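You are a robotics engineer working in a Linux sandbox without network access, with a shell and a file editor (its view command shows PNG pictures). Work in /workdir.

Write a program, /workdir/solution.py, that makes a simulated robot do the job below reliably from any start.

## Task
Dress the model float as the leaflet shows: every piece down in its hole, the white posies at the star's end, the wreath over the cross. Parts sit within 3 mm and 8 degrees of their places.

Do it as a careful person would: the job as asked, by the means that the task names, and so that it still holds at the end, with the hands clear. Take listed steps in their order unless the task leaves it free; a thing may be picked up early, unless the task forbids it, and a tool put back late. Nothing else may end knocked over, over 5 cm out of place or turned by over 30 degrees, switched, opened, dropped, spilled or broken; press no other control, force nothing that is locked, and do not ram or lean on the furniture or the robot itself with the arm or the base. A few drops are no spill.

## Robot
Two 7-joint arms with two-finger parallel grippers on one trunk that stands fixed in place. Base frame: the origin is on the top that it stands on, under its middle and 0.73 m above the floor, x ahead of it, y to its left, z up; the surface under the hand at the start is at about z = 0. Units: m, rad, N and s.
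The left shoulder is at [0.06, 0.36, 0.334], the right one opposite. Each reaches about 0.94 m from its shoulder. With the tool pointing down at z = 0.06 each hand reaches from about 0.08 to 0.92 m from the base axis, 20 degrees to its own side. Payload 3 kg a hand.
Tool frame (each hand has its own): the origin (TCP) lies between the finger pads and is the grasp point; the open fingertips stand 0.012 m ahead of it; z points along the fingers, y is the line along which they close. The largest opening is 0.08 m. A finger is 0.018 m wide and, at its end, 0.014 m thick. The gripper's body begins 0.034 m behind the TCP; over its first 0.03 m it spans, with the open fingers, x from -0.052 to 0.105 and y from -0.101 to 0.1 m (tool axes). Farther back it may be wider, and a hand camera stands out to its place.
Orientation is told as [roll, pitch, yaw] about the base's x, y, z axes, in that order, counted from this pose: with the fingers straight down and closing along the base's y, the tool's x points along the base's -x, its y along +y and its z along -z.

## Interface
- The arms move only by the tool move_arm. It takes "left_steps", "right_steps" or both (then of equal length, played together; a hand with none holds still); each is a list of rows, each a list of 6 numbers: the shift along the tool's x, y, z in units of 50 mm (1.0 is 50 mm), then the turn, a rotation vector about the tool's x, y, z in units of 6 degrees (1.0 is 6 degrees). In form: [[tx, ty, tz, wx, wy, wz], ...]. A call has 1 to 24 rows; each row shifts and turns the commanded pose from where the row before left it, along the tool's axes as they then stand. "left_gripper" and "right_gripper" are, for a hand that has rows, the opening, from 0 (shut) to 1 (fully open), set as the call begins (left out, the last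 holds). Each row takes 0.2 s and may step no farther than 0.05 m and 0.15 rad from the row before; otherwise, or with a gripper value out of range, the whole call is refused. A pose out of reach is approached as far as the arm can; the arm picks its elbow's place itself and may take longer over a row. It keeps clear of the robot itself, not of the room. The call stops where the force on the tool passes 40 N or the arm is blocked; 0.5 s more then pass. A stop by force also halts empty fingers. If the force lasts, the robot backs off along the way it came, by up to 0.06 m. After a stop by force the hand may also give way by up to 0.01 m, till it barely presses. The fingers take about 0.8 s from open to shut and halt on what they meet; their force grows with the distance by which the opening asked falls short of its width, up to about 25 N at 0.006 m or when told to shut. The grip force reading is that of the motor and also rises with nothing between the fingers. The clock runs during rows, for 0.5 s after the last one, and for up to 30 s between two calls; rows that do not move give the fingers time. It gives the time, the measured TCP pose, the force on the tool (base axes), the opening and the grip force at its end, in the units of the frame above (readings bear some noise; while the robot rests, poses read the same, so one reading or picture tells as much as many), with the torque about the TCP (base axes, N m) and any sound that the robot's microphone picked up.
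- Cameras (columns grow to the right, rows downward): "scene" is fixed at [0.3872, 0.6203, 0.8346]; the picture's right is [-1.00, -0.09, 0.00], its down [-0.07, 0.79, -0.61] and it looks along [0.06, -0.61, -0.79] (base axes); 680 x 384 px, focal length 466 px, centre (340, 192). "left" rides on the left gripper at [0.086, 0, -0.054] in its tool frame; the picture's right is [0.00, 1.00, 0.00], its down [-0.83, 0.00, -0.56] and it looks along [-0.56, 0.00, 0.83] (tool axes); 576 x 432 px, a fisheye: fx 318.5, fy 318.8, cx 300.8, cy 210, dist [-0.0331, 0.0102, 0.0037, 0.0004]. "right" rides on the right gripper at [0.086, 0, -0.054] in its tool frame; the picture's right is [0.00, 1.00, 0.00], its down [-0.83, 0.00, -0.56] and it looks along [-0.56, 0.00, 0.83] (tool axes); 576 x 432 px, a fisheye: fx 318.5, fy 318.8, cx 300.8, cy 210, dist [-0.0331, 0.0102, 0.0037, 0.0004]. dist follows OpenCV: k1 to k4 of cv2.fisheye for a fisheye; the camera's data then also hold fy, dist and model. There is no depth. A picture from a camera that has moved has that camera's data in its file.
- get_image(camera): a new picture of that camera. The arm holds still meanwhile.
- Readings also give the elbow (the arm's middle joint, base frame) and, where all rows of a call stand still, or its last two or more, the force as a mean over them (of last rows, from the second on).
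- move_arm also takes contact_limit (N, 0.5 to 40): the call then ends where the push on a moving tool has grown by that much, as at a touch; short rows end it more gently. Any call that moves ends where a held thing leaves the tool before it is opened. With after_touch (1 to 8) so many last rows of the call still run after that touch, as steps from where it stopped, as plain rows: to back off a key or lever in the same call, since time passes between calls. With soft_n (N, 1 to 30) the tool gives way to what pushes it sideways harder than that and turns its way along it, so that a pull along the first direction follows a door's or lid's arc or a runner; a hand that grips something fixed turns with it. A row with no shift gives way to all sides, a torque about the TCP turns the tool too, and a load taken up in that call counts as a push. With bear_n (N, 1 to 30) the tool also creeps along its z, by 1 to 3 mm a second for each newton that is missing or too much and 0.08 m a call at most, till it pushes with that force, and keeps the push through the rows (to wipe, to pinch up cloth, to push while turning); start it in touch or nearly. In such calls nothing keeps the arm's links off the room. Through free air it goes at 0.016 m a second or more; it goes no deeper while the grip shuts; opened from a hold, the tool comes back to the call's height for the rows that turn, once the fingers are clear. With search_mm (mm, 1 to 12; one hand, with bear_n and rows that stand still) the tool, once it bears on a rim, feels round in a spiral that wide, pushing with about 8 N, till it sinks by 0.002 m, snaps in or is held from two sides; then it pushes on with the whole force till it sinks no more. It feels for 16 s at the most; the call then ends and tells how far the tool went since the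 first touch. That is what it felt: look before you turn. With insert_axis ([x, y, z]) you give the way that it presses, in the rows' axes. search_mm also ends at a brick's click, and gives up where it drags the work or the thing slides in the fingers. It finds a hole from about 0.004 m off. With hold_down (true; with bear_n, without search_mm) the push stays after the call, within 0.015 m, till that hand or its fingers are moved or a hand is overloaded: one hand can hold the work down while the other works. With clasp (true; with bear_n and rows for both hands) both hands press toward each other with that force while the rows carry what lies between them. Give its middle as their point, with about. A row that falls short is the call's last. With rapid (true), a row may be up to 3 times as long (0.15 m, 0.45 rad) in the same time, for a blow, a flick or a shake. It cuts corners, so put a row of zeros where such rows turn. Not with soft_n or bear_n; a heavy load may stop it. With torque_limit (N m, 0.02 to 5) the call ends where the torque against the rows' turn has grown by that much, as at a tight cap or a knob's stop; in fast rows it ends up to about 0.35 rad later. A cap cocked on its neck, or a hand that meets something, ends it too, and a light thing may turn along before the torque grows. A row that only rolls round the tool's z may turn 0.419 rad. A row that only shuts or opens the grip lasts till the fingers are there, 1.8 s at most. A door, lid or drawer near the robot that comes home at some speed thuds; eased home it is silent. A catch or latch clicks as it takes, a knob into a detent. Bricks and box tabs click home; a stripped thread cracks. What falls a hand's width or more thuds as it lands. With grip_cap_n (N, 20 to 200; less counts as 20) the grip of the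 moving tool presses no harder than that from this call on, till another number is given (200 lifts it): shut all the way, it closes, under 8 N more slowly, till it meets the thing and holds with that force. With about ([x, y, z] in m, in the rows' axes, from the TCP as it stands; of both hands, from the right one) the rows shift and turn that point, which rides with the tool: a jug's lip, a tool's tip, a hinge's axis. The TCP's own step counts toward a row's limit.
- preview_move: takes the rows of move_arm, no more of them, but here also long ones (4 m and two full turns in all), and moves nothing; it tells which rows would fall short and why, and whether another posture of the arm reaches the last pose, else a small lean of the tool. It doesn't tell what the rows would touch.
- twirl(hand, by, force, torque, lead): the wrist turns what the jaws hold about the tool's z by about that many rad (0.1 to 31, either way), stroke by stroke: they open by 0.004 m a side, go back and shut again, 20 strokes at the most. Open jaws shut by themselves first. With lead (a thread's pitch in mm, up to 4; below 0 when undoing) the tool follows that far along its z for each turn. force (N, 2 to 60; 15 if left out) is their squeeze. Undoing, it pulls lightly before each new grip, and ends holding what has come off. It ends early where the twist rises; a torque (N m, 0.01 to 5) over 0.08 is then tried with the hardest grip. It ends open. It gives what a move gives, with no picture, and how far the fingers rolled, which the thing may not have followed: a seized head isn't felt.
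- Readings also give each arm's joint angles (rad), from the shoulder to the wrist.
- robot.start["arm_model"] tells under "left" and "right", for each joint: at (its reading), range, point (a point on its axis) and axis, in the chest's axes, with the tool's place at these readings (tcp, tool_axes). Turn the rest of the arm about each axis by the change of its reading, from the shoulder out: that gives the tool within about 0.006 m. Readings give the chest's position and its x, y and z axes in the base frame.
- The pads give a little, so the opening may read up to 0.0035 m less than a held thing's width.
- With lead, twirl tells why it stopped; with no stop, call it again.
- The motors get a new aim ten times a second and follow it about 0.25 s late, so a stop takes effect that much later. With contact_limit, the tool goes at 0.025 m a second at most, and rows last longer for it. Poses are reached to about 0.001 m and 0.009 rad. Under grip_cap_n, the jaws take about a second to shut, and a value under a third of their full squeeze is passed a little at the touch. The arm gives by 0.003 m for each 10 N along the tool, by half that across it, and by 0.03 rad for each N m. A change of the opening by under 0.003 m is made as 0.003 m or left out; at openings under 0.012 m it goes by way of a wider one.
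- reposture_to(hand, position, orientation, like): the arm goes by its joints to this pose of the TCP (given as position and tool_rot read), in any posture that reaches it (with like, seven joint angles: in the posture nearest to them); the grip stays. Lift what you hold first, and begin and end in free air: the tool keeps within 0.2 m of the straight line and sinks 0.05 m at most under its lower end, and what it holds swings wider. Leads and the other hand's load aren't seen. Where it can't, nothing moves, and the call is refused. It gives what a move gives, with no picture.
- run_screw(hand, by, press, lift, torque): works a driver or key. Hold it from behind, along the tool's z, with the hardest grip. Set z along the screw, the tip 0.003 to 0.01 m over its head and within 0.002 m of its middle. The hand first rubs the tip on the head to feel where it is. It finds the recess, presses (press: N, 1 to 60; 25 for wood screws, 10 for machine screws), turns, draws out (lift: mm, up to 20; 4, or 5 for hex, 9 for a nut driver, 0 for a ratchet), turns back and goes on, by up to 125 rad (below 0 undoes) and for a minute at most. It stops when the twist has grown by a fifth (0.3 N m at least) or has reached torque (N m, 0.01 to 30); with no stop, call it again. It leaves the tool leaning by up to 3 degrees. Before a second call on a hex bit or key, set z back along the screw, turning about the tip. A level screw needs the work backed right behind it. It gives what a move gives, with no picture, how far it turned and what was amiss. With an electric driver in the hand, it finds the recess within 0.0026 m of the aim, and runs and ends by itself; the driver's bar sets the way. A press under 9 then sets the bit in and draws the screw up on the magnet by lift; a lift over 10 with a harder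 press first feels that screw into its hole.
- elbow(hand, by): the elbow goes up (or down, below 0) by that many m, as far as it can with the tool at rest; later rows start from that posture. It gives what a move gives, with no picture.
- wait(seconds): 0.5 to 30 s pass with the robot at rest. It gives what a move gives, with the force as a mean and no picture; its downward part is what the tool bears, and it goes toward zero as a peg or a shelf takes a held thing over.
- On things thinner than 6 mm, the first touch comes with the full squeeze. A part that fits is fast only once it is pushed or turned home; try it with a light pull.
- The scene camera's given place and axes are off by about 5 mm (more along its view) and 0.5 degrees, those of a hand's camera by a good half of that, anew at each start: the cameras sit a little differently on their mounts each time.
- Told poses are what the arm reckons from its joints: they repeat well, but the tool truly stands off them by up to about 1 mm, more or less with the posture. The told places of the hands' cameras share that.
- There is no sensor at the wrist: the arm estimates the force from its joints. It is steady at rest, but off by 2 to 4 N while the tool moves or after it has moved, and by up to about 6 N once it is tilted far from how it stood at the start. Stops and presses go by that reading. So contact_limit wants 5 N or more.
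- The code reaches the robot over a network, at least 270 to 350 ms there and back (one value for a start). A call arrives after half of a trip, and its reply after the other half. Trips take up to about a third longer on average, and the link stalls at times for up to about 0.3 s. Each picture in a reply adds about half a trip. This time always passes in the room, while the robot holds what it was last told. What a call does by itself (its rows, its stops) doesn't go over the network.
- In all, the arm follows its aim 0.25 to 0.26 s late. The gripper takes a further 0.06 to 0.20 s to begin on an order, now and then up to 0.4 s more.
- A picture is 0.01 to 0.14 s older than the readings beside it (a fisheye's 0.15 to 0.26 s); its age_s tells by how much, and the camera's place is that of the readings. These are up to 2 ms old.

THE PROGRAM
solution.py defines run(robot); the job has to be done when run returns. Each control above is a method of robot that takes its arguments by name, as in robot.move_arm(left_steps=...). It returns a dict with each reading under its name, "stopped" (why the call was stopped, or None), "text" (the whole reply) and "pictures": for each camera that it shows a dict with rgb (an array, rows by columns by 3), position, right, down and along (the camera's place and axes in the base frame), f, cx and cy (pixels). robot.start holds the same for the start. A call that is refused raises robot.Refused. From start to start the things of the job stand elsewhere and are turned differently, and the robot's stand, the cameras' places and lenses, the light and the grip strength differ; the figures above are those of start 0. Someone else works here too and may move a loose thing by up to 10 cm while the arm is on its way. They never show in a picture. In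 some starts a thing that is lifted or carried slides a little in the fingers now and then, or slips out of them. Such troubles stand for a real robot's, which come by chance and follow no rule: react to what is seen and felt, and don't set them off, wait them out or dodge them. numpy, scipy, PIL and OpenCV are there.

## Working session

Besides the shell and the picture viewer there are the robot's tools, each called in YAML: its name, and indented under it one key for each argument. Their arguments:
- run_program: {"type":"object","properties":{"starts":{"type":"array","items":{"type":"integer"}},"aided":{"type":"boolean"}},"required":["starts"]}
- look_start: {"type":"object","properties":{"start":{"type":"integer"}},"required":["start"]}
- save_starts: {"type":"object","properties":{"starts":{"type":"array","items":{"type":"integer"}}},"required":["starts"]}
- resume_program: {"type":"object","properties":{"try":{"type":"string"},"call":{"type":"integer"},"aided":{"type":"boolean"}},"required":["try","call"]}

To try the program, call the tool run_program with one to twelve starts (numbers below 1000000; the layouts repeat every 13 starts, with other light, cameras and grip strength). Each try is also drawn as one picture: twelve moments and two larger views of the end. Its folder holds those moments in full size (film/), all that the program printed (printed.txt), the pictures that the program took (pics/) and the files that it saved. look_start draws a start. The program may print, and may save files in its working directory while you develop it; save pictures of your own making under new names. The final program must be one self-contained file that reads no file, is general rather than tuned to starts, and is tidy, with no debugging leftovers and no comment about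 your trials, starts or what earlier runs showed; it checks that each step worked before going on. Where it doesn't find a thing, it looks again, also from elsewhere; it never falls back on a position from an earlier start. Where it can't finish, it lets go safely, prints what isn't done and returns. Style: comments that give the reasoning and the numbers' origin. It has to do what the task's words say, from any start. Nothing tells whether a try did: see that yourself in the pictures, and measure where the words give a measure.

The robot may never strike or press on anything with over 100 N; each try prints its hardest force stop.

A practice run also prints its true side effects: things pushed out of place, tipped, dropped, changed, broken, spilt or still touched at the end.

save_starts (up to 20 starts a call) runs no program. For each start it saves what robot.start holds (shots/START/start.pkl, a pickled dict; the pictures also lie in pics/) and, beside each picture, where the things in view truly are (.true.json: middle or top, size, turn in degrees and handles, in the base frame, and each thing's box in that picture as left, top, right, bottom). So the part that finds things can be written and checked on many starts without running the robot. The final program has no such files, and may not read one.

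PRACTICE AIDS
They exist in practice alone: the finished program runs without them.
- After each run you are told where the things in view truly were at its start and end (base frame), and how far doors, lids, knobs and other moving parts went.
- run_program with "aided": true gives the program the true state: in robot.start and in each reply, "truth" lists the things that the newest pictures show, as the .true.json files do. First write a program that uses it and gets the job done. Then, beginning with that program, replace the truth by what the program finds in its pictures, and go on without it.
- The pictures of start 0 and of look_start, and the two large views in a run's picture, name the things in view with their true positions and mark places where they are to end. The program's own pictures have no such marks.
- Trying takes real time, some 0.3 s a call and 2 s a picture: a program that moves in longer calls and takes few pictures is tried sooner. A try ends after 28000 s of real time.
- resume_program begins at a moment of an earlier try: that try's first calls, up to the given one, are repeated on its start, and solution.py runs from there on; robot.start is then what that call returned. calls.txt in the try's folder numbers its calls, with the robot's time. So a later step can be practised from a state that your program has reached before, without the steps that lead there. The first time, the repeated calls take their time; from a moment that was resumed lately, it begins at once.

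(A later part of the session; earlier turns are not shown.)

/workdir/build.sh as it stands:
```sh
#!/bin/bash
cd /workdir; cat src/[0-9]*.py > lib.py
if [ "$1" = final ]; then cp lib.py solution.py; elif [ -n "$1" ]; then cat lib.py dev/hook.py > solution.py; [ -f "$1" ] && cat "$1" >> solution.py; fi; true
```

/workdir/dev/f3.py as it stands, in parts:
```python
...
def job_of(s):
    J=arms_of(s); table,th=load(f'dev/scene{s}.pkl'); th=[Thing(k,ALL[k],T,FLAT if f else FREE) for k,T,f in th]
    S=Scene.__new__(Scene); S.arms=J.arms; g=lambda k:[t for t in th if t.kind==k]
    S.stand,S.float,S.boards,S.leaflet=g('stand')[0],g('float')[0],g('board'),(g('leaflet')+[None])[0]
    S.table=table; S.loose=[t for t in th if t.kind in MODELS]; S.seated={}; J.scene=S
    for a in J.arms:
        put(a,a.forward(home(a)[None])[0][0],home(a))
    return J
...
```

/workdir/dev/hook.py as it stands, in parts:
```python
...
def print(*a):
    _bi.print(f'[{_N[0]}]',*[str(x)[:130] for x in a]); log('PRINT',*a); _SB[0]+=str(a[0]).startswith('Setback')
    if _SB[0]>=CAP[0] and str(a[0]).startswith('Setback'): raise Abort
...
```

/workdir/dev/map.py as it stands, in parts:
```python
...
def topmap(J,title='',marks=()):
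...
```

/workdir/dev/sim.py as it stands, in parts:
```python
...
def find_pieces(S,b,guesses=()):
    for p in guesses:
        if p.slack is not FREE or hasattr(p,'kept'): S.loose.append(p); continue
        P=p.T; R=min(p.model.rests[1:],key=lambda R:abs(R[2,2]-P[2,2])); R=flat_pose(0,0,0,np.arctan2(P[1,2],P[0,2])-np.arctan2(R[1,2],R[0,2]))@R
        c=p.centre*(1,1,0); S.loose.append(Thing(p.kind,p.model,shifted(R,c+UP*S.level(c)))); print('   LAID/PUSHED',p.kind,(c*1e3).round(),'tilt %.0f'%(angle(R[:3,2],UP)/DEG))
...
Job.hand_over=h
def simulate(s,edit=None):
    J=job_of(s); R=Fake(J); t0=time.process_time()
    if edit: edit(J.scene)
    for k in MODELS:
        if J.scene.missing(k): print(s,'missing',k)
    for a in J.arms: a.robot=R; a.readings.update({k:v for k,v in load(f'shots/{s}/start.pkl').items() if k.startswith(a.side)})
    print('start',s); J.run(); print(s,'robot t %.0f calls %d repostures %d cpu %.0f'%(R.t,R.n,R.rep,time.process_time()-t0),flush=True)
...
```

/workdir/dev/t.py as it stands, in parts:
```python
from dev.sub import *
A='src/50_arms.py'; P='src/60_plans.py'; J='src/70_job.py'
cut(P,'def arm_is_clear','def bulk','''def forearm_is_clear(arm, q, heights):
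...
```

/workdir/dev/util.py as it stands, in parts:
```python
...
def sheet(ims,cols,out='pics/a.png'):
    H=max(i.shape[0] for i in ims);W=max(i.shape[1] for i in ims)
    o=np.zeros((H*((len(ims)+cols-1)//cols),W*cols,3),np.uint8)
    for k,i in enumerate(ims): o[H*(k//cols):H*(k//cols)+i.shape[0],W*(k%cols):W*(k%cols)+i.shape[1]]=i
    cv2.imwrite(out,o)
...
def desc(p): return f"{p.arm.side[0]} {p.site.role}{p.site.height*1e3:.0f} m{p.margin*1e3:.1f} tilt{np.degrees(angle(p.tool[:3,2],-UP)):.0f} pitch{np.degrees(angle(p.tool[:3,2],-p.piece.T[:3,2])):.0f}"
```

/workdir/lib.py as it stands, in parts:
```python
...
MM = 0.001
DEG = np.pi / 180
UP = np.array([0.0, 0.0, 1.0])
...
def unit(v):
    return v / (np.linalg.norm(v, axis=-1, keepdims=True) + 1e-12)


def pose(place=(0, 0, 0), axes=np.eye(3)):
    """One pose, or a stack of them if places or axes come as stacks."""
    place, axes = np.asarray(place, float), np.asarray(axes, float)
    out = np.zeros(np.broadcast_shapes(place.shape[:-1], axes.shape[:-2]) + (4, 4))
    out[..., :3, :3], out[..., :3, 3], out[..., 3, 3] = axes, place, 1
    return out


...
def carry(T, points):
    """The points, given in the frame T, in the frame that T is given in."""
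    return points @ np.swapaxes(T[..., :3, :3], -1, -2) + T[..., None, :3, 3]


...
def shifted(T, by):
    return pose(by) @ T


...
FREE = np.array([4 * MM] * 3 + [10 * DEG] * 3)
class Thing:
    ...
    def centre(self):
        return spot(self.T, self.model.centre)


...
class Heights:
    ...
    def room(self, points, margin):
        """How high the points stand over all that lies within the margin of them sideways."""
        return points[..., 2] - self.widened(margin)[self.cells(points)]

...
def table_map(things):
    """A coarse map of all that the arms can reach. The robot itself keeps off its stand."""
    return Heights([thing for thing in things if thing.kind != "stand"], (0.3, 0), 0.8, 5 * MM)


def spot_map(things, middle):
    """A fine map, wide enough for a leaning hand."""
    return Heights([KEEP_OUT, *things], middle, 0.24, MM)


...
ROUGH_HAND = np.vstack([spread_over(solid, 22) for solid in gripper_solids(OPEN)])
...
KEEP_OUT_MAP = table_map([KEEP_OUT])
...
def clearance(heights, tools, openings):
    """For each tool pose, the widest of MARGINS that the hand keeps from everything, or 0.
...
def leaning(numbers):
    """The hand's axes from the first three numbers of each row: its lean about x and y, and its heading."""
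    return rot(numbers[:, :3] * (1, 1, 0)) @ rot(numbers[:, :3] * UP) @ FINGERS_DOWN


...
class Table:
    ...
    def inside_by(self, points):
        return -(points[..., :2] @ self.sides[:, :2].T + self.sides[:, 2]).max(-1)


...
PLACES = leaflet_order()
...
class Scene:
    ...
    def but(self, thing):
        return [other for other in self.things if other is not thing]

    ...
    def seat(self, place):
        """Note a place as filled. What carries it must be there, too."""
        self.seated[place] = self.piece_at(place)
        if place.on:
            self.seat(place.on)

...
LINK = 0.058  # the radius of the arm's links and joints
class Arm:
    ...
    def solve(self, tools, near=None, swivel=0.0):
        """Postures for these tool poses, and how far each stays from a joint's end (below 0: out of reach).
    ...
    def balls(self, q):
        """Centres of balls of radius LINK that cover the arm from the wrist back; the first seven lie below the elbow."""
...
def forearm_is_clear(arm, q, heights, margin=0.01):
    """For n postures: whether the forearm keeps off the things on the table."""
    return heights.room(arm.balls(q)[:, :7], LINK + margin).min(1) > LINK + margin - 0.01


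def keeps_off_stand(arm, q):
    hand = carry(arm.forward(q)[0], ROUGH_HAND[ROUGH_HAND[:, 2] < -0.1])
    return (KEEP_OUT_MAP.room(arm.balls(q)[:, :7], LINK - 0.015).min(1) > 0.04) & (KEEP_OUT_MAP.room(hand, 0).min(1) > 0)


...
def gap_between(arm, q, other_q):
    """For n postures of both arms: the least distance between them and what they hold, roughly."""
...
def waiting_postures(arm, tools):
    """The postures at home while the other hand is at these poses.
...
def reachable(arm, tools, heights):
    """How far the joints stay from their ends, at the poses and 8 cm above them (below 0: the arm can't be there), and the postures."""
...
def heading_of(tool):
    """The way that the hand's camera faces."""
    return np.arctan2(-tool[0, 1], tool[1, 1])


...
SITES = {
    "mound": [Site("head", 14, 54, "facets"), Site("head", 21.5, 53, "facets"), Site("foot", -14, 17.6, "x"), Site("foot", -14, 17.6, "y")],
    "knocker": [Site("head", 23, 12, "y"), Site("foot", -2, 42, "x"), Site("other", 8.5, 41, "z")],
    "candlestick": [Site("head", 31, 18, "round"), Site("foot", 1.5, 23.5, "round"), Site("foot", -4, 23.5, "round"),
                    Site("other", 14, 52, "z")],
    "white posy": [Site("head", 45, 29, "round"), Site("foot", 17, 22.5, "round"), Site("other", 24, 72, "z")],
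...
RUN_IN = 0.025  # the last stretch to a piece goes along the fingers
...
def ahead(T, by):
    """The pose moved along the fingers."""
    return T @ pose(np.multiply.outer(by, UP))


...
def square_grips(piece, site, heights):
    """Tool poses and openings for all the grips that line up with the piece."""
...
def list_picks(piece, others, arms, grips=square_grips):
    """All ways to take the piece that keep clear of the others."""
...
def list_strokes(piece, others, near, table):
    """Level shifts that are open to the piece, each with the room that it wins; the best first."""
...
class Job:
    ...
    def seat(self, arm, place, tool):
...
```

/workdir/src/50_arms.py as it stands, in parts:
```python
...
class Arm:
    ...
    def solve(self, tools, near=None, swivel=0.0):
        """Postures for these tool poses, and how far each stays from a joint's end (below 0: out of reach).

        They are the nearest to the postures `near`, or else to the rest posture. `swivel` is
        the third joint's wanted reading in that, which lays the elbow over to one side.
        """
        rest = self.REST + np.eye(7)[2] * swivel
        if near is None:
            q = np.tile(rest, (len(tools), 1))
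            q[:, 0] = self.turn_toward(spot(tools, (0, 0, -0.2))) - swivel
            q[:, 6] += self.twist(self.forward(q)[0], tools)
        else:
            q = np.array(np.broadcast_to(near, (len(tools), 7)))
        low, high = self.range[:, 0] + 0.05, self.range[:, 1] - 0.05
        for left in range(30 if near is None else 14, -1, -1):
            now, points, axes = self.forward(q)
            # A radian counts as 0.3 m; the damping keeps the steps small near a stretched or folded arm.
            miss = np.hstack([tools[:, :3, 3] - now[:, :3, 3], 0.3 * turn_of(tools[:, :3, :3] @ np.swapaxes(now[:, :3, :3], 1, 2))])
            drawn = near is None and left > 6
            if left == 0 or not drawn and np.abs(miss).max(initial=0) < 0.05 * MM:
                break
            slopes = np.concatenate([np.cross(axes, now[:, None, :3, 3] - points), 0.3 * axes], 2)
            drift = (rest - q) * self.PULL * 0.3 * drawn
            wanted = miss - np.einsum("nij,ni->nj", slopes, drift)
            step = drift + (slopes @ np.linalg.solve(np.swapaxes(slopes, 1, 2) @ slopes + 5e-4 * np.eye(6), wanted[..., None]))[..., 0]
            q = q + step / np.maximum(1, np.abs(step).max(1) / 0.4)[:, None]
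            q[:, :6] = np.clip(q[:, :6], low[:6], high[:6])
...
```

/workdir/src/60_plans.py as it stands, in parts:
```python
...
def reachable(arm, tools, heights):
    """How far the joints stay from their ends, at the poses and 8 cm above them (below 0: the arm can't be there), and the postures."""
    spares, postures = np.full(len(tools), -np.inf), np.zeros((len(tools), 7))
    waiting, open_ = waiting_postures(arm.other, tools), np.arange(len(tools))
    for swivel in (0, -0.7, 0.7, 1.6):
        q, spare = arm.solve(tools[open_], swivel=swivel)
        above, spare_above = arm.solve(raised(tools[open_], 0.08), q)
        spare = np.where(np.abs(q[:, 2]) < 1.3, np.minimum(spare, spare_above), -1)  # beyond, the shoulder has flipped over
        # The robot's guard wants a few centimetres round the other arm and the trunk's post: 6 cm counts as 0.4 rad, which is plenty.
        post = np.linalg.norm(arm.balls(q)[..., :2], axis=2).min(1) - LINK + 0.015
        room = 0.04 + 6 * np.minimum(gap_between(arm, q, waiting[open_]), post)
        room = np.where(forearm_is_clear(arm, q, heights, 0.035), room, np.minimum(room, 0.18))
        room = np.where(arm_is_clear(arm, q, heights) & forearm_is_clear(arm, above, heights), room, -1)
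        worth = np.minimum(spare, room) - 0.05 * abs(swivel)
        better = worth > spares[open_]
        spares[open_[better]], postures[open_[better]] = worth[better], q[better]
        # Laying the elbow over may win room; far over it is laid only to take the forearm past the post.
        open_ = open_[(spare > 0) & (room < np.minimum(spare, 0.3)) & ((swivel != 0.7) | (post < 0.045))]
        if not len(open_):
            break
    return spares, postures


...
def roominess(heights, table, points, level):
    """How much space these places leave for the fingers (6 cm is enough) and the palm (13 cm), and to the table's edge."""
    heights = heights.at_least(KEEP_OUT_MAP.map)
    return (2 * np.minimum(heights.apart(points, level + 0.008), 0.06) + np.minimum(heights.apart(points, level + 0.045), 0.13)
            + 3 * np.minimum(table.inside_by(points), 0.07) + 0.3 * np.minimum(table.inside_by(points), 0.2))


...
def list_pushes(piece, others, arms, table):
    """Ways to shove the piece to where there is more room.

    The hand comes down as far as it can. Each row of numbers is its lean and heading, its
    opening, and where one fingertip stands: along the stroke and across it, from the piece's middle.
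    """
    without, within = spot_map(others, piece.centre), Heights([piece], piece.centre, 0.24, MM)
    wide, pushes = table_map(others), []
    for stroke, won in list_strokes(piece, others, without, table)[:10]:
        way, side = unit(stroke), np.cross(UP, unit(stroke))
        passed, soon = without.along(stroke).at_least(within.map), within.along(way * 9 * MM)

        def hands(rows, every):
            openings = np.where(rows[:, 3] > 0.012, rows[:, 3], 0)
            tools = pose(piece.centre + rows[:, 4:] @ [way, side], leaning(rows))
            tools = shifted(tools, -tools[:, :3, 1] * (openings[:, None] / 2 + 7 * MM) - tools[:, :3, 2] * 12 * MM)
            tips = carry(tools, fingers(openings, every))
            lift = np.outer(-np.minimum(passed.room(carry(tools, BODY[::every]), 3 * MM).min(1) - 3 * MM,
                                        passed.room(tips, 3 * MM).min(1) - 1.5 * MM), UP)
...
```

```bash
cd /workdir && sed -n '640,657p;1208,1222p;1262,1276p;1335,1350p' runs/017_start35/log.txt | grep -v "fit " | cut -c1-330
```

```text
    [358] t578 r move n3 cont=6 [162.1 243.4  42.6] q [ 1.6  0.7 -0.3  2.2 -0.6 -0.1  0.3] F [ 2.  1. -0.] w19.9   
    [360] t583 r move n5 cont=6 [ 91.5 188.4  42.9] q [ 2.   0.6 -0.6  2.4 -0.7 -0.2  0.5] F [2. 0. 0.] w19.9   
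    [361] t585 r move n7 [ 95.6 190.8  72.3] q [ 2.   0.5 -0.6  2.4 -0.7 -0.1  0.5] F [ 2.  1. -0.] w19.9   
> search [ 47. 151.  11.] 
    [363] t588 r move n4 [ 95.8 191.  213.3] q [ 1.8  0.1 -0.3  2.4 -0.6  0.2  0.3] F [2. 0. 2.] w19.9   
    [364] t590 r repo n0 [ 79.3 157.5 211.8] q [1.1 0.2 0.3 2.2 0.5 1.1 0.9] F [-0.  0.  1.] w19.9   
    [366] t592 r move n1 grip=1.0 [ 78.6 157.8 180.2] q [1.1 0.3 0.3 2.2 0.5 1.  0.9] F [0. 1. 0.] w80.0   
    [367] look right v101
    [368] look right v102
    [369] t597 r repo n0 [ 442.9 -118.8  297.3] q [ 0.4 -0.2  0.1  2.3  0.3  1.1  0. ] F [ 0.  1. -1.] w80.0   
    [370] t599 r repo n0 [ 391.3 -514.6  387.4] q [-0.4 -0.6 -0.   2.5 -0.   1.3 -0.8] F [1. 1. 0.] w80.0   
    OTHER POSTURE [ 1.71 -0.34 -2.12  1.71 -0.06  1.26 -0.75] [ 1.79 -0.3  -2.22  1.72 -0.    1.25 -0.79]
    [371] t601 l repo n0 [607.2 640.7 372.8] q [ 1.7 -0.3 -2.1  1.7 -0.1  1.3 -0.7] F [ 0. -2. -4.] w25.3   
    [372] t604 r repo n0 [ 423.6 -115.8  406.1] q [-0.1 -0.5  0.8  2.3 -0.1  1.3 -1. ] F [0. 1. 1.] w80.0   
    [373] REFUSED right reposture_to [-0.1 -0.5  0.8  2.3 -0.1  1.3 -1. ] [ 0.2 -0.4  1.5  2.  -0.2  1.3 -1.3] the right arm's order was refused: it found no way there; nothing moved
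    [374] PREVIEW right hand would fall short: row 14, 15, 16 (row 14: the arm would meet the robot's body; short by 0.023 m and 0.052 rad; another posture of the arm reaches the last pose)
PRINT Setback: the right hand can't get there from its posture.
    [704] t1114 r move n2 cont=6 [128.  232.7  15.9] q [ 1.1  0.7  0.3  2.2  0.   0.  -1. ] F [1. 2. 0.] w0.0   
    [706] t1119 r move n5 cont=6 [ 79.6 169.1  17.3] q [ 1.2  0.6  0.4  2.4  0.5 -0.1 -1.3] F [ 2.  1. -1.] w0.0   
    [707] t1121 r move n6 [ 82.2 172.4  46.9] q [ 1.3  0.5  0.3  2.4  0.5 -0.1 -1.3] F [ 2.  0. -1.] w0.0   
> search [ 42. 116.  11.] 
    [709] t1122 r move n1 [ 81.9 171.9  76.4] q [ 1.3  0.4  0.3  2.4  0.5  0.  -1.3] F [ 1.  0. -1.] w0.0   
    [710] t1126 r repo n0 [ 74.5 122.1 179.8] q [1.2 0.2 0.2 2.3 0.6 1.  0.8] F [ 0.  0. -0.] w0.0   
    [712] t1128 r move n1 grip=1.0 [ 74.5 123.1 180. ] q [1.2 0.2 0.2 2.3 0.6 1.  0.8] F [ 0. -0.  1.] w80.0   
    [713] look right v188
    [715] t1132 r move n8 grip=1.0 [ 64.7 138.1 179.5] q [1.2 0.3 0.3 2.1 0.3 1.2 0.5] F [1. 1. 0.] w80.0   
    [716] look right v189
    [718] t1135 r move n4 [ 65.  139.4 359.9] q [1.1 0.1 0.3 1.9 0.3 1.6 0.6] F [ 0.  2. -0.] w80.0   
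    [719] REFUSED right reposture_to [1.1 0.1 0.3 1.9 0.3 1.6 0.6] [ 0.2 -0.3  1.5  2.  -0.2  1.4 -1. ] the right arm's order was refused: it found no way there; nothing moved
    [720] PREVIEW right hand would fall short: row 16 (row 16: the arm would meet the robot's body; short by 0.005 m and 0.052 rad; another posture of the arm reaches the last pose)
PRINT Setback: the right hand can't get there from its posture.
    [756] t1211 r move n1 grip=1.0 [ 67.  119.6 123.4] q [0.5 0.3 0.9 2.4 0.3 0.6 1.1] F [2. 1. 1.] w80.0   
    [757] look right v202
    [758] REFUSED right reposture_to [0.5 0.3 0.9 2.4 0.3 0.6 1.1] [-0.4 -0.6  2.1  2.2  0.3  1.  -0.9] the right arm's order was refused: it found no way there; nothing moved
    [760] t1218 r move n24 [ 23.8 164.1 225.1] q [ 0.4  0.4  1.3  2.2 -0.6  1.   0.3] F [1. 1. 0.] w80.0   
    [762] t1221 r move n8 [ 23.8 134.8 124.2] q [ 0.7  0.7  1.1  2.1 -0.9  1.3 -0.1] F [0. 1. 0.] w80.0   
    [763] look right v203
    [765] t1224 r move n3 [ 24.  134.7 224.2] q [ 0.6  0.5  1.3  2.1 -0.7  1.4 -0.2] F [ 0.  1. -1.] w80.0   
    [766] t1226 r repo n0 [ 62.1 134.8 223.7] q [1.1 0.2 0.3 2.1 0.3 1.2 0.6] F [-0.  1.  1.] w80.0   
    [768] t1228 r move n3 grip=1.0 [ 61.2 135.  123.8] q [1.2 0.4 0.3 2.2 0.3 1.  0.6] F [0. 0. 0.] w80.0   
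    [769] look right v204
  chose  2.8s
PRINT Setback: seen from near by, the lantern can't be got at.
> search [ 42. 120.   8.]
    [826] t1336 r move n8 grip=1.0 [ 74.3 125.8 176.5] q [1.1 0.2 0.3 2.3 0.5 1.  0.8] F [ 1.  0. -0.] w80.0   
    [827] look right v220
    [829] t1338 r move n1 [ 74.1 125.4 206.8] q [1.1 0.1 0.3 2.3 0.5 1.  0.8] F [ 0.  1. -1.] w80.0   
    [830] t1341 r repo n0 [ 424.  -128.2  303.7] q [ 0.3 -0.2  0.2  2.4  0.3  1.1  0.4] F [ 1.  1. -0.] w80.0   
    [831] t1344 r repo n0 [ 391.6 -514.5  387.3] q [-0.4 -0.6 -0.   2.5 -0.   1.2 -0.1] F [1. 1. 0.] w80.0   
    [832] t1347 r repo n0 [ 417.5 -104.2  371.2] q [-0.3 -0.5  0.9  2.3 -0.   1.2 -0.5] F [0. 2. 0.] w80.0   
    [833] REFUSED right reposture_to [-0.3 -0.5  0.9  2.3 -0.   1.2 -0.5] [-0.2 -0.5  1.9  2.1  0.1  1.1 -1. ] the right arm's order was refused: it found no way there; nothing moved
    [834] PREVIEW right hand would fall short: row 15 (row 15: the arm would meet the robot's body; short by 0.023 m and 0.07 rad; another posture of the arm reaches the last pose)
PRINT Setback: the right hand can't get there from its posture.
  chose <lantern [ 42. 120.   8.] right foot23 m9.0 tilt5 op33 sk0 ptilt93> 3.5s
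> take <lantern [ 42. 120.   8.] right foot23 m9.0 tilt5 op33 sk0 ptilt93> 
    [835] REFUSED right reposture_to [-0.3 -0.5  0.9  2.3 -0.   1.2 -0.5] [-0.4 -0.6  2.1  2.2  0.3  0.9 -1. ] the right arm's order was refused: it found no way there; nothing moved
    [836] PREVIEW right hand would fall short: row 16 (row 16: the arm would meet the robot's body; short by 0.025 m and 0.052 rad; another posture of the arm reaches the last pose)
PRINT Setback: the right hand can't get there from its posture.
  chose  2.6s
```

```bash
cd /workdir && export OMP_NUM_THREADS=1 OPENBLAS_NUM_THREADS=1 && python - <<'E'
from dev.map import *
ims=[topmap(job_of(s),str(s)) for s in (22,2,5,10,12,8)]
sheet(ims,3)
E
```

```text
(no output)
```

View /workdir/pics/a.png

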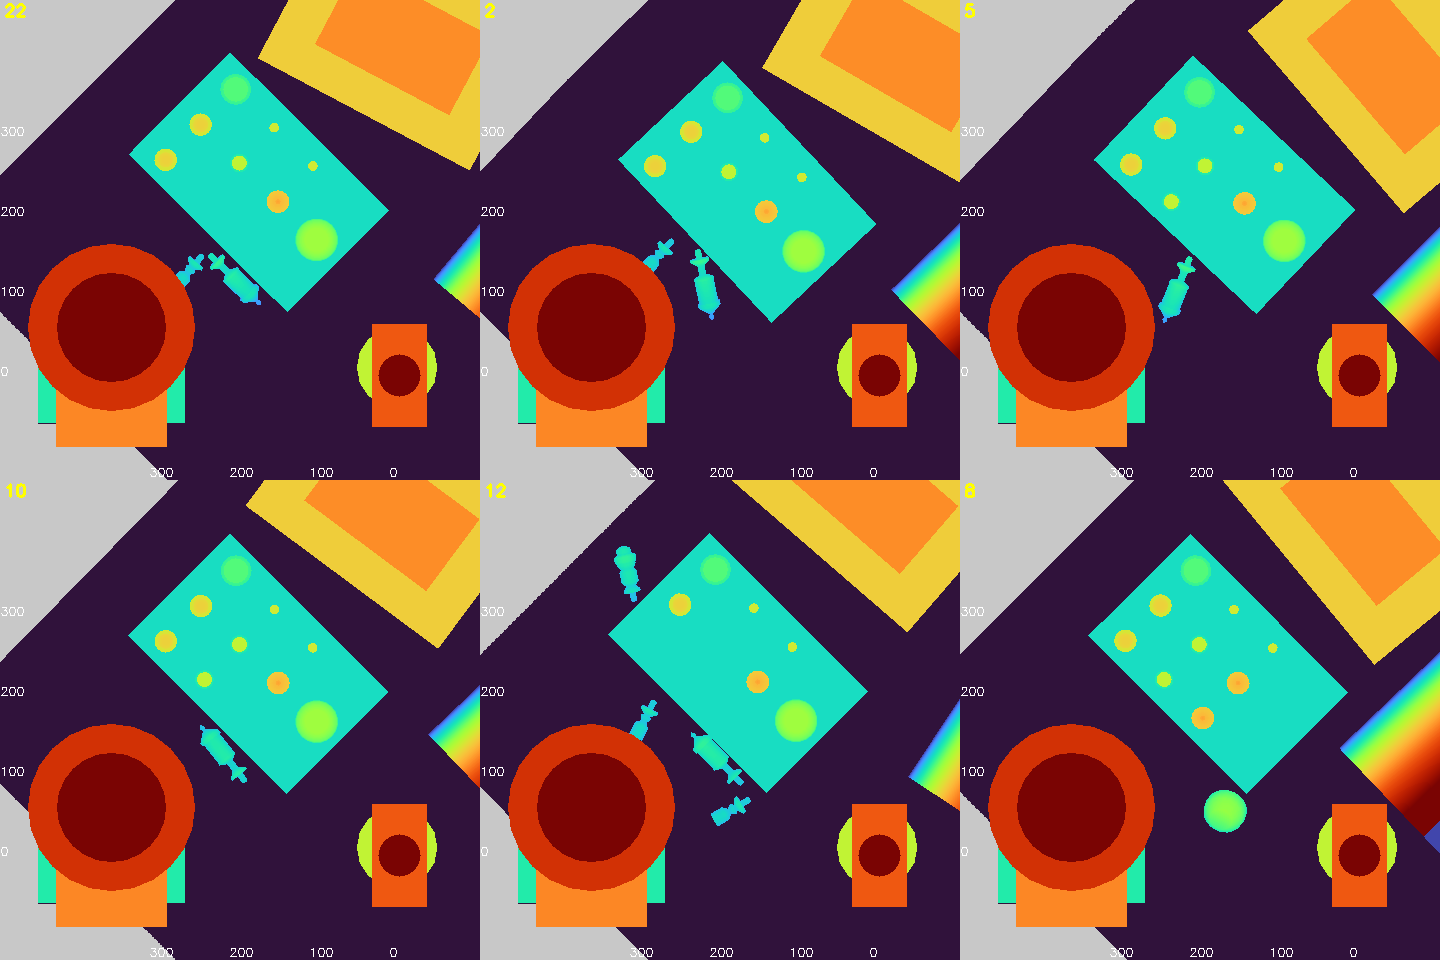

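```bash
cd /workdir && export OMP_NUM_THREADS=1 OPENBLAS_NUM_THREADS=1 && python - <<'E'
from dev.sub import *
f='src/60_plans.py'
sub(f,'''    """How much space these places leave for the fingers (6 cm is enough) and the palm (13 cm), and to the table's edge."""
''','''    """How much space these places leave for the fingers (6 cm is enough), the palm (13 cm), the forearm at the post (19 cm), and to the table's edge."""
''')
sub(f,'''            + 3 * np.minimum(table.inside_by(points), 0.07)''','''            + np.minimum(np.linalg.norm(points[..., :2], axis=-1), 0.19)
            + 3 * np.minimum(table.inside_by(points), 0.07)''')
f='dev/sim.py'
sub(f,"        if p.slack is not FREE or hasattr(p,'kept'): S.loose.append(p); continue\n","        if p.slack is not FREE: S.loose.append(p); continue\n")
E
./build.sh; (python -m dev.sim 22 11 6 2 > /tmp/s1.txt 2>&1 &) ; timeout 570 python -m dev.sim 12 8 5 10 > /tmp/s2.txt 2>&1; cat /tmp/s1.txt /tmp/s2.txt | cut -c1-150 | grep -v handover
```

```text
start 22
   LAID/PUSHED lantern [ 43. 159.   0.] tilt 88
Setback: the lantern can't be got at.
Setback: the lantern can't be got at.
Setback: seen from near by, the lantern can't be got at.
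Setback: the lantern can't be got at.
Setback: the lantern can't be got at.
Setback: the lantern can't be got at.
Setback: the lantern can't be got at.
Setback: the lantern can't be got at.
Setback: seen from near by, the lantern can't be got at.
Setback: the lantern can't be got at.
Setback: the lantern can't be got at.
Setback: seen from near by, the lantern can't be got at.
The float is dressed.
22 robot t 1613 calls 544 repostures 236 cpu 224
start 11
   LAID/PUSHED knocker [ 470. -500.    0.] tilt 97
The float is dressed.
11 robot t 1108 calls 388 repostures 116 cpu 110
6 missing lantern
start 6
   RESCUE Pick white posy [299.  72.  27.] r head45 m2.0 tilt18 pitch65 
   LAID/PUSHED white posy [ 490. -480.    0.] tilt 85
   RESCUE Pick knocker [575. -25.   9.] l foot-2 m4.5 tilt19 pitch117 
Setback: no lantern is to be seen.
Setback: no lantern is to be seen.
Setback: no lantern is to be seen.
Setback: no lantern is to be seen.
Setback: no lantern is to be seen.
Setback: no lantern is to be seen.
Not in place: lantern.
6 robot t 1455 calls 485 repostures 195 cpu 111
start 2
The float is dressed.
2 robot t 1110 calls 388 repostures 118 cpu 109
start 12
   LAID/PUSHED candlestick [ 510. -500.    0.] tilt 94
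   LAID/PUSHED lantern [ 43. 157.   0.] tilt 88
Setback: the lantern can't be got at.
Setback: seen from near by, the lantern can't be got at.
Setback: the lantern can't be got at.
Setback: the lantern can't be got at.
Setback: the lantern can't be got at.
Setback: the lantern can't be got at.
Setback: the lantern can't be got at.
Setback: seen from near by, the lantern can't be got at.
   LAID/PUSHED lantern [ 470. -480.    0.] tilt 88
The float is dressed.
12 robot t 1543 calls 539 repostures 208 cpu 198
start 8
   RESCUE Pick knocker [555. -54.   9.] r foot-2 m2.0 tilt23 pitch120 
The float is dressed.
8 robot t 1062 calls 363 repostures 112 cpu 101
start 5
   LAID/PUSHED taper [ 470. -500.    0.] tilt 90
Setback: seen from near by, the taper can't be got at.
The float is dressed.
5 robot t 1157 calls 403 repostures 123 cpu 112
```

```bash
cd /workdir && export OMP_NUM_THREADS=1 OPENBLAS_NUM_THREADS=1 && cat > dev/t6.py <<'E'
from dev.f3 import *
J=job_of(22); S=J.scene; wide=table_map(S.fixtures)
xs=np.arange(.2,-.05,-.02); ys=np.arange(.26,.05,-.02)
rows=np.array([(a,b,h) for a,b in [(0,0),(.3,0),(-.3,0),(0,.3),(0,-.3),(.6,0),(-.6,0),(0,.6),(0,-.6)] for h in np.arange(12)*np.pi/6])
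A=leaning(rows)
for arm in J.arms:
    print(arm.side,'   ',' '.join('%4d'%(y*1e3+.5) for y in ys))
    for x in xs:
        o=[]
        for y in ys:
            T=pose((x,y,.013),A); sp=reachable(arm,T,wide)[0]
            ok=KEEP_OUT_MAP.room(carry(T,ROUGH_HAND),.005).min(1)>-.001
            o.append(int(((sp>.12)&ok).sum()))
        print('%4d    '%round(x*1e3),' '.join('%4d'%v for v in o))
E
python -m dev.t6
```

```text
left      260  240  220  200  180  160  140  120  100   80   60
 200        0    0    0    0    0    0    0    0    2    2    2
 180        0    0    0    0    0    0    0    0    1    2    2
 160        0    0    0    0    0    0    0    0    1    0    1
 140        0    0    0    0    0    0    0    0    0    0    1
 120        0    0    0    0    0    0    0    0    0    0    1
 100        0    0    0    0    0    0    0    0    0    0    0
  80        0    0    0    0    0    0    0    0    0    0    0
  60        0    0    0    0    0    0    0    0    0    0    0
  40        0    0    0    0    0    0    0    0    0    0    0
  20        0    0    0    0    0    0    0    0    0    0    0
   0        0    0    0    0    0    0    0    0    0    0    0
 -20        0    0    0    0    0    0    0    0    0    0    0
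 -40        0    0    0    0    0    0    0    0    0    0    0
right      260  240  220  200  180  160  140  120  100   80   60
 200        4    6    8   11   15   15   15   15   14   14   14
 180        1    4    6    8   13   14   14   14   14   14   13
 160        0    1    4    5   10   13   12   12   13   11   11
 140        0    0    1    4    7   11   12   12   10   10    8
 120        0    0    1    3    5    6   11   10    8    8    5
 100        0    0    0    1    5    5    1    2    2    1    0
  80        0    0    0    0    3    0    1    2    0    0    0
  60        0    0    0    0    0    0    1    0    0    0    0
  40        0    0    0    0    0    0    0    0    0    0    0
  20        0    0    0    0    0    0    0    0    0    0    0
   0        0    0    0    0    0    0    0    0    0    0    0
 -20        0    0    0    0    0    0    0    0    0    0    0
 -40        0    0    0    0    0    0    0    0    0    0    0
```

```bash
cd /workdir && export OMP_NUM_THREADS=1 OPENBLAS_NUM_THREADS=1 && sed -i 's/ok=KEEP_OUT_MAP.room.*/H=carry(T,ROUGH_HAND[ROUGH_HAND[:,2]<-.03]); ok=KEEP_OUT_MAP.room(H,0).min(1)>-.03/' dev/t6.py && python -m dev.t6
```

```text
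left      260  240  220  200  180  160  140  120  100   80   60
 200        0    0    0    0   10   21   21   21   41   58   68
 180        0    0    0    0    0   10   21   21   31   40   47
 160        0    0    0    0    0   10   10   21   27   21   30
 140        0    0    0    0    0   10    8    6   17   21   28
 120        0    0    0    0    0    0    6    4   15   16   21
 100        0    0    0    0    0    0    6    2    0   10    8
  80        0    0    0    0    0    0    1    0    0    5    5
  60        0    0    0    0    0    0    0    0    0    0    3
  40        0    0    0    0    0    0    0    0    0    0    0
  20        0    0    0    0    0    0    0    0    0    0    0
   0        0    0    0    0    0    0    0    0    0    0    0
 -20        0    0    0    0    0    0    0    0    0    0    0
 -40        0    0    0    0    0    0    0    4    2    0    1
right      260  240  220  200  180  160  140  120  100   80   60
 200       26   43   57   59   70   81   85   84   82   79   80
 180       15   24   32   47   59   80   80   83   79   77   59
 160        6   10   14   34   52   62   64   69   74   61   55
 140        1    5   12   21   47   39   49   58   54   52   48
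 120        0    0    7   13   22   34   47   48   51   46   37
 100        0    0    0    9   20   25   26   30   33   22   14
  80        0    0    0   10   15   15   25   28   16   13    9
  60        0    0    0    9    9   21   26    8   16   13    8
  40        0    0    0   10   12   20   22    5   13    8    1
  20        0    0    0    5   12   14   18    8   11    4    0
   0        0    0    2    6   11   19   18    5   13    4    0
 -20        0    0    4    6   15   15   25   14   11    0    0
 -40        0    0    5   13   25   25   30   20   13    1    1
```

```bash
cd /workdir && export OMP_NUM_THREADS=1 OPENBLAS_NUM_THREADS=1 && cat > dev/t7.py <<'E'
from dev.f3 import *
for s in (22,12,10):
    J=job_of(s); S=J.scene
    S.loose=[p for p in S.loose if p.kind in('lantern','taper','cross','wreath')]
    P=[p for p in S.loose if p.kind=='lantern' and np.linalg.norm(p.centre[:2]-(.12,.21))<.03][0]
    print(s,P.T[:3,2].round(2))
    others=S.but(P)
    st=list_strokes(P,others,spot_map(others,P.centre),S.table); print([((a*1e3).round()[:2].tolist(),round(b,3)) for a,b in st[:8]])
    for f in np.arange(0,1.1,1/8):
        Q=Thing(P.kind,P.model,shifted(P.T,st[0][0]*f)); t=time.time()
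        a=list_picks(Q,others,J.arms); t=time.time()-t; b=list_picks(Q,others,J.arms,askew_grips)
        print('  ',(Q.centre*1e3).round(),len(a),a and desc(max(a,key=lambda p:p.merit)),'%.2fs'%t,'|',len(b),b and desc(max(b,key=lambda p:p.merit)))
E
python -m dev.t7
```

```text
22 [-0.69 -0.71 -0.15]
[([-77.0, -46.0], np.float64(0.051)), ([-47.0, -37.0], np.float64(0.027))]
   [120. 205.  12.] 0 [] 0.58s | 0 []
   [110. 200.  12.] 0 [] 0.57s | 0 []
   [101. 194.  12.] 0 [] 0.58s | 0 []
   [ 91. 188.  12.] 0 [] 0.56s | 0 []
   [ 81. 182.  12.] 0 [] 0.59s | 0 []
   [ 72. 177.  12.] 0 [] 0.58s | 0 []
   [ 62. 171.  12.] 4 r foot23 m3.0 tilt24 pitch75 0.84s | 11 r foot2 m3.0 tilt20 pitch79
   [ 52. 165.  12.] 5 r foot23 m4.5 tilt9 pitch105 0.83s | 6 r foot2 m6.0 tilt20 pitch79
   [ 42. 159.  12.] 4 r foot2 m6.0 tilt24 pitch75 0.75s | 1 r foot2 m9.0 tilt18 pitch81
12 [0.71 0.71 0.04]
[([-78.0, -45.0], np.float64(0.057)), ([-56.0, -43.0], np.float64(0.034))]
   [121. 203.  13.] 0 [] 0.57s | 0 []
   [111. 198.  13.] 0 [] 0.56s | 0 []
   [102. 192.  13.] 0 [] 0.57s | 0 []
   [ 92. 187.  13.] 0 [] 0.57s | 0 []
   [ 82. 181.  13.] 0 [] 0.59s | 0 []
   [ 72. 175.  13.] 0 [] 0.57s | 0 []
   [ 63. 170.  13.] 2 r foot2 m9.0 tilt13 pitch75 0.62s | 0 []
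   [ 53. 164.  13.] 5 r foot23 m4.5 tilt18 pitch105 0.97s | 0 []
   [ 43. 158.  13.] 2 r foot23 m9.0 tilt13 pitch75 0.73s | 1 r foot23 m9.0 tilt13 pitch75
10 [ 0.78  0.63 -0.03]
[([-82.0, -36.0], np.float64(0.072)), ([-77.0, -47.0], np.float64(0.058)), ([-70.0, -56.0], np.float64(0.04))]
   [127. 221.  13.] 0 [] 0.50s | 0 []
   [117. 216.  13.] 0 [] 0.51s | 0 []
   [107. 211.  13.] 0 [] 0.52s | 1 r foot2 m2.0 tilt11 pitch81
   [ 96. 207.  13.] 2 r foot2 m6.0 tilt29 pitch120 0.64s | 7 r foot2 m4.5 tilt21 pitch110
   [ 86. 202.  13.] 1 r foot2 m6.0 tilt29 pitch120 0.72s | 4 r foot2 m9.0 tilt21 pitch112
   [ 76. 198.  13.] 2 r foot23 m4.5 tilt28 pitch120 0.77s | 9 r head50 m3.0 tilt33 pitch124
   [ 65. 193.  13.] 0 [] 0.78s | 13 r head50 m3.0 tilt38 pitch129
   [ 55. 189.  13.] 0 [] 0.85s | 0 []
   [ 45. 184.  13.] 0 [] 0.74s | 0 []
```

```bash
cd /workdir && export OMP_NUM_THREADS=1 OPENBLAS_NUM_THREADS=1 && cat > dev/t8.py <<'E'
from dev.f3 import *
J=job_of(22); S=J.scene
S.loose=[p for p in S.loose if p.kind in('lantern','taper','cross','wreath')]
for pl in PLACES:
    if pl.step<4: S.seat(pl)
P=[p for p in S.loose if p.kind=='lantern' and np.linalg.norm(p.centre[:2]-(.12,.21))<.03][0]
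others=S.but(P); Q=Thing(P.kind,P.model,shifted(P.T,np.array([-.077,-.046,0]))); arm=J.arms[1]
without=spot_map(others,Q.centre); wide=table_map(others)
for site in SITES['lantern']:
    tools,op=square_grips(Q,site,without); m=np.minimum(clearance(without,tools,op),clearance(without,ahead(tools,-RUN_IN),op))
    g=(m>=.002)&(tools[:,2,2]<-np.cos(51*DEG)); g&=np.abs(tools[:,2,1])<.07; tools=tools[g]; m=m[g]
    print(site.role,site.height,len(tools))
    for T,mm in zip(tools,m):
        o=''
        for sw in (0,-.7,.7,1.2,1.6):
            q,sp=arm.solve(T[None],swivel=sw); b=arm.balls(q)
            post=np.linalg.norm(b[...,:2],axis=2).min(1)-LINK+.015
            gap=gap_between(arm,q,waiting_postures(arm.other,T[None]))
            o+=' | q3 %4.1f sp%5.2f post%4.0f gap%4.0f %s%s'%(q[0,2],sp[0],post[0]*1e3,gap[0]*1e3,'f' if not forearm_is_clear(arm,q,wide)[0] else ' ','s' if not keeps_off_stand(arm,q)[0] else ' ')
        print('m%.0f z(%.2f %.2f) h%4.0f'%(mm*1e3,T[0,2],T[1,2],heading_of(T)/DEG),o)
E
python -m dev.t8 | cut -c1-230
```

```text
head 0.05 0
foot 0.023 6
m9 z(0.30 0.27) h-135  | q3 -0.6 sp 0.57 post -42 gap 142  s | q3 -0.6 sp 0.55 post  -7 gap 142  s | q3  0.4 sp 0.81 post  18 gap 142  s | q3  0.7 sp 0.81 post  18 gap 142  s | q3  2.5 sp 0.32 post -14 gap 142  s
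m9 z(0.30 0.27) h  45  | q3 -0.6 sp 0.54 post -42 gap 109  s | q3 -0.6 sp 0.55 post  -7 gap 109  s | q3  0.4 sp-0.04 post  18 gap 109  s | q3  0.7 sp-0.03 post  18 gap 109  s | q3  2.5 sp 0.32 post -14 gap 109  s
m9 z(0.12 0.09) h-135  | q3 -0.1 sp 0.74 post -21 gap 107  s | q3 -0.3 sp 0.73 post -33 gap 107  s | q3  0.3 sp 0.79 post   2 gap 107  s | q3  0.5 sp 0.83 post  16 gap 107  s | q3  2.6 sp 0.28 post  25 gap 107  s
m9 z(0.12 0.09) h  45  | q3 -0.1 sp 0.74 post -21 gap 107  s | q3 -0.3 sp 0.73 post -33 gap 107  s | q3  0.3 sp 0.59 post   2 gap 107  s | q3  0.5 sp 0.43 post  16 gap 107  s | q3  2.6 sp 0.28 post  24 gap 107  s
m6 z(-0.06 -0.10) h-135  | q3  0.2 sp 0.85 post  18 gap  65  s | q3 -0.1 sp 0.86 post -11 gap  65  s | q3  0.4 sp 0.86 post  26 gap  65  s | q3  0.6 sp 0.88 post  37 gap  65    | q3  2.4 sp 0.42 post  19 gap  65  s
m6 z(-0.06 -0.10) h  45  | q3  0.2 sp 0.85 post  19 gap  65  s | q3 -0.1 sp 0.86 post -11 gap  65  s | q3  0.4 sp 0.86 post  26 gap  65  s | q3  0.6 sp 0.88 post  37 gap  65    | q3  2.4 sp 0.42 post  19 gap  65  s
foot 0.0015 5
m2 z(0.45 0.43) h-135  | q3  0.0 sp 0.84 post   8 gap 133  s | q3 -0.8 sp 0.27 post -14 gap 133  s | q3  0.5 sp 0.82 post  23 gap 133  s | q3  0.7 sp 0.81 post  19 gap 133  s | q3  2.3 sp 0.39 post -15 gap 133  s
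m9 z(0.30 0.27) h-135  | q3 -0.6 sp 0.58 post -30 gap 117  s | q3 -0.6 sp 0.56 post  -4 gap 117  s | q3  0.4 sp 0.85 post  33 gap 117    | q3  0.7 sp 0.85 post  33 gap 117    | q3  2.6 sp 0.30 post   4 gap 117  s
m9 z(0.30 0.27) h  45  | q3 -0.6 sp 0.58 post -30 gap 116  s | q3 -0.6 sp 0.56 post  -4 gap 116  s | q3  0.4 sp 0.02 post  33 gap 116    | q3  0.7 sp 0.02 post  33 gap 116    | q3  2.6 sp 0.30 post   4 gap 116  s
m6 z(0.12 0.09) h-135  | q3 -0.1 sp 0.79 post  -6 gap  98  s | q3 -0.3 sp 0.78 post -24 gap  98  s | q3  0.3 sp 0.84 post  15 gap  98  s | q3  0.5 sp 0.87 post  31 gap  98    | q3  2.6 sp 0.30 post  16 gap  98  s
m6 z(0.12 0.09) h  45  | q3 -0.1 sp 0.79 post  -6 gap  98  s | q3 -0.3 sp 0.78 post -24 gap  98  s | q3  0.3 sp 0.65 post  15 gap  98  s | q3  0.5 sp 0.50 post  31 gap  98    | q3  2.6 sp 0.30 post  16 gap  98  s
```

```bash
cd /workdir && export OMP_NUM_THREADS=1 OPENBLAS_NUM_THREADS=1 && python - <<'E'
from dev.sub import *
f='src/50_arms.py'
sub(f,'''        They are the nearest to the postures `near`, or else to the rest posture. `swivel` is
        the third joint's wanted reading in that, which lays the elbow over to one side.
''','''        They are the nearest to the postures `near`, or else to the rest posture. `swivel` draws
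        the third joint toward that reading, which lays the elbow over to one side.
''')
sub(f,'''        for left in range(30 if near is None else 14, -1, -1):''','''        draws = near is None or swivel != 0
        for left in range(30 if draws else 14, -1, -1):''')
sub(f,"drawn = near is None and left > 6","drawn = draws and left > 6")
sub(f,"        if near is None:\n            q[:, 6] = (q","        if draws:\n            q[:, 6] = (q")
sub('dev/t8.py',"for sw in (0,-.7,.7,1.2,1.6):\n            q,sp=arm.solve(T[None],swivel=sw)","for sw in (.7,1.4,2.2,3):\n            q,sp=arm.solve(T[None],q if sw>1 else None,swivel=sw)")
sub('dev/t8.py',"o+=' | q3 %4.1f sp","o+=' | q2 %4.1f'%q[0,1]+' q3 %4.1f sp")
E
./build.sh; python -m dev.t8 | cut -c1-230
```

```text
head 0.05 0
foot 0.023 6
m9 z(0.30 0.27) h-135  | q2  0.6 q3  0.4 sp 0.81 post  18 gap 142  s | q2  0.7 q3  0.8 sp 0.81 post  17 gap 142  s | q2  0.9 q3  1.0 sp 0.80 post  14 gap 142  s | q2  1.0 q3  1.1 sp 0.69 post  10 gap 142  s
m9 z(0.30 0.27) h  45  | q2  0.6 q3  0.4 sp-0.04 post  18 gap 109  s | q2  0.7 q3  0.8 sp-0.03 post  17 gap 109  s | q2  0.9 q3  1.0 sp 0.01 post  14 gap 109  s | q2  1.0 q3  1.1 sp 0.04 post  10 gap 109  s
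m9 z(0.12 0.09) h-135  | q2  0.6 q3  0.3 sp 0.79 post   2 gap 107  s | q2  0.7 q3  0.6 sp 0.83 post  18 gap 107  s | q2  0.9 q3  0.9 sp 0.83 post  27 gap 107    | q2  1.1 q3  1.1 sp 0.66 post  29 gap 107   
m9 z(0.12 0.09) h  45  | q2  0.6 q3  0.3 sp 0.59 post   2 gap 107  s | q2  0.7 q3  0.6 sp 0.40 post  18 gap 107  s | q2  0.9 q3  0.9 sp 0.32 post  27 gap 107    | q2  1.1 q3  1.1 sp 0.30 post  29 gap 107   
m6 z(-0.06 -0.10) h-135  | q2  0.6 q3  0.4 sp 0.86 post  26 gap  65  s | q2  0.7 q3  0.6 sp 0.89 post  40 gap  65    | q2  0.9 q3  0.9 sp 0.83 post  50 gap  65    | q2  1.1 q3  1.0 sp 0.64 post  56 gap  65   
m6 z(-0.06 -0.10) h  45  | q2  0.6 q3  0.4 sp 0.86 post  26 gap  65  s | q2  0.7 q3  0.6 sp 0.85 post  41 gap  65    | q2  0.9 q3  0.9 sp 0.68 post  50 gap  65    | q2  1.1 q3  1.0 sp 0.58 post  56 gap  65   
foot 0.0015 5
m2 z(0.45 0.43) h-135  | q2  0.6 q3  0.5 sp 0.82 post  23 gap 133  s | q2  0.8 q3  0.8 sp 0.80 post  18 gap 133  s | q2  0.9 q3  0.9 sp 0.79 post  13 gap 133  s | q2  1.0 q3  1.0 sp 0.72 post   9 gap 133  s
m9 z(0.30 0.27) h-135  | q2  0.6 q3  0.4 sp 0.85 post  33 gap 117    | q2  0.8 q3  0.7 sp 0.85 post  32 gap 117    | q2  0.9 q3  1.0 sp 0.80 post  29 gap 117    | q2  1.1 q3  1.1 sp 0.67 post  26 gap 117  s
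m9 z(0.30 0.27) h  45  | q2  0.6 q3  0.4 sp 0.02 post  33 gap 116    | q2  0.8 q3  0.7 sp 0.02 post  33 gap 116    | q2  0.9 q3  1.0 sp 0.06 post  29 gap 116    | q2  1.1 q3  1.1 sp 0.09 post  26 gap 116  s
m6 z(0.12 0.09) h-135  | q2  0.6 q3  0.3 sp 0.84 post  15 gap  98  s | q2  0.7 q3  0.6 sp 0.88 post  33 gap  98    | q2  0.9 q3  0.9 sp 0.82 post  43 gap  98    | q2  1.1 q3  1.1 sp 0.64 post  45 gap  98   
m6 z(0.12 0.09) h  45  | q2  0.6 q3  0.3 sp 0.65 post  15 gap  98  s | q2  0.7 q3  0.6 sp 0.47 post  34 gap  98    | q2  0.9 q3  0.9 sp 0.37 post  43 gap  98    | q2  1.1 q3  1.1 sp 0.35 post  45 gap  98   
```

```bash
cd /workdir && export OMP_NUM_THREADS=1 OPENBLAS_NUM_THREADS=1 && python - <<'E'
from dev.sub import *
f='src/60_plans.py'
sub(f,'''    for swivel in (0, -0.7, 0.7, 1.6):
        q, spare = arm.solve(tools[open_], swivel=swivel)
''','''    for swivel in (0, -0.7, 0.7, 2.2):
        q, spare = arm.solve(tools[open_], q if swivel > 1 else None, swivel)
''')
sub(f,"worth = np.minimum(spare, room) - 0.05 * abs(swivel)","worth = np.minimum(spare, room) - 0.035 * min(abs(swivel), 1.5)")
sub(f,'''        open_ = open_[(spare > 0) & (room < np.minimum(spare, 0.3)) & ((swivel != 0.7) | (post < 0.045))]
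''','''        cramped = (spare > 0) & (room < np.minimum(spare, 0.3)) & ((swivel != 0.7) | (post < 0.045))
        open_, q = open_[cramped], q[cramped]
''')
sub(f,'''        way, side = unit(stroke), np.cross(UP, unit(stroke))
''','''        for share in (1, 0.75, 0.5):  # it should end where the piece can be taken
            moved = Thing(piece.kind, piece.model, shifted(piece.T, share * stroke))
            if any(pick.margin >= 3 * MM for pick in list_picks(moved, others, [arms[0], arms[0].other])):
                stroke, won = share * stroke, won + 0.05
                break
        way, side = unit(stroke), np.cross(UP, unit(stroke))
''')
sub('dev/sim.py',"LAID/PUSHED","MOVED")
sub('dev/sim.py',"def simulate(","""_hv=Job.hover
def hv(J,m,ch):
    try: return _hv(J,m,ch)
    except Hitch: print('   hover failed',desc(m) if isinstance(m,Pick) else 'push',(m.piece.centre*1e3).round()); raise
Job.hover=hv
def simulate(""")
E
./build.sh; (python -m dev.sim 22 10 2 > /tmp/s1.txt 2>&1 &) ; timeout 570 python -m dev.sim 12 5 0 > /tmp/s2.txt 2>&1; sleep 20; cat /tmp/s1.txt /tmp/s2.txt | cut -c1-150 | grep -v handover
```

```text
start 22
   MOVED lantern [ 43. 159.   0.] tilt 88
The float is dressed.
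22 robot t 1101 calls 386 repostures 113 cpu 112
start 10
   MOVED pink posy [ 530. -440.    0.] tilt 85
   MOVED lantern [ 45. 185.   0.] tilt 88
The float is dressed.
10 robot t 1212 calls 420 repostures 136 cpu 109
start 2
The float is dressed.
2 robot t 1092 calls 380 repostures 113 cpu 103
start 12
   GAP 0.008 right [ 63. 177. 185.]
   MOVED lantern [ 44. 159.   0.] tilt 88
The float is dressed.
12 robot t 1139 calls 400 repostures 125 cpu 118
start 5
   MOVED taper [ 470. -480.    0.] tilt 90
   hover failed r foot0 m9.0 tilt1 pitch89 [ 470. -479.    6.]
Setback: seen from near by, the taper can't be got at.
The float is dressed.
5 robot t 1167 calls 413 repostures 128 cpu 111
start 0
The float is dressed.
0 robot t 992 calls 341 repostures 91 cpu 92
```

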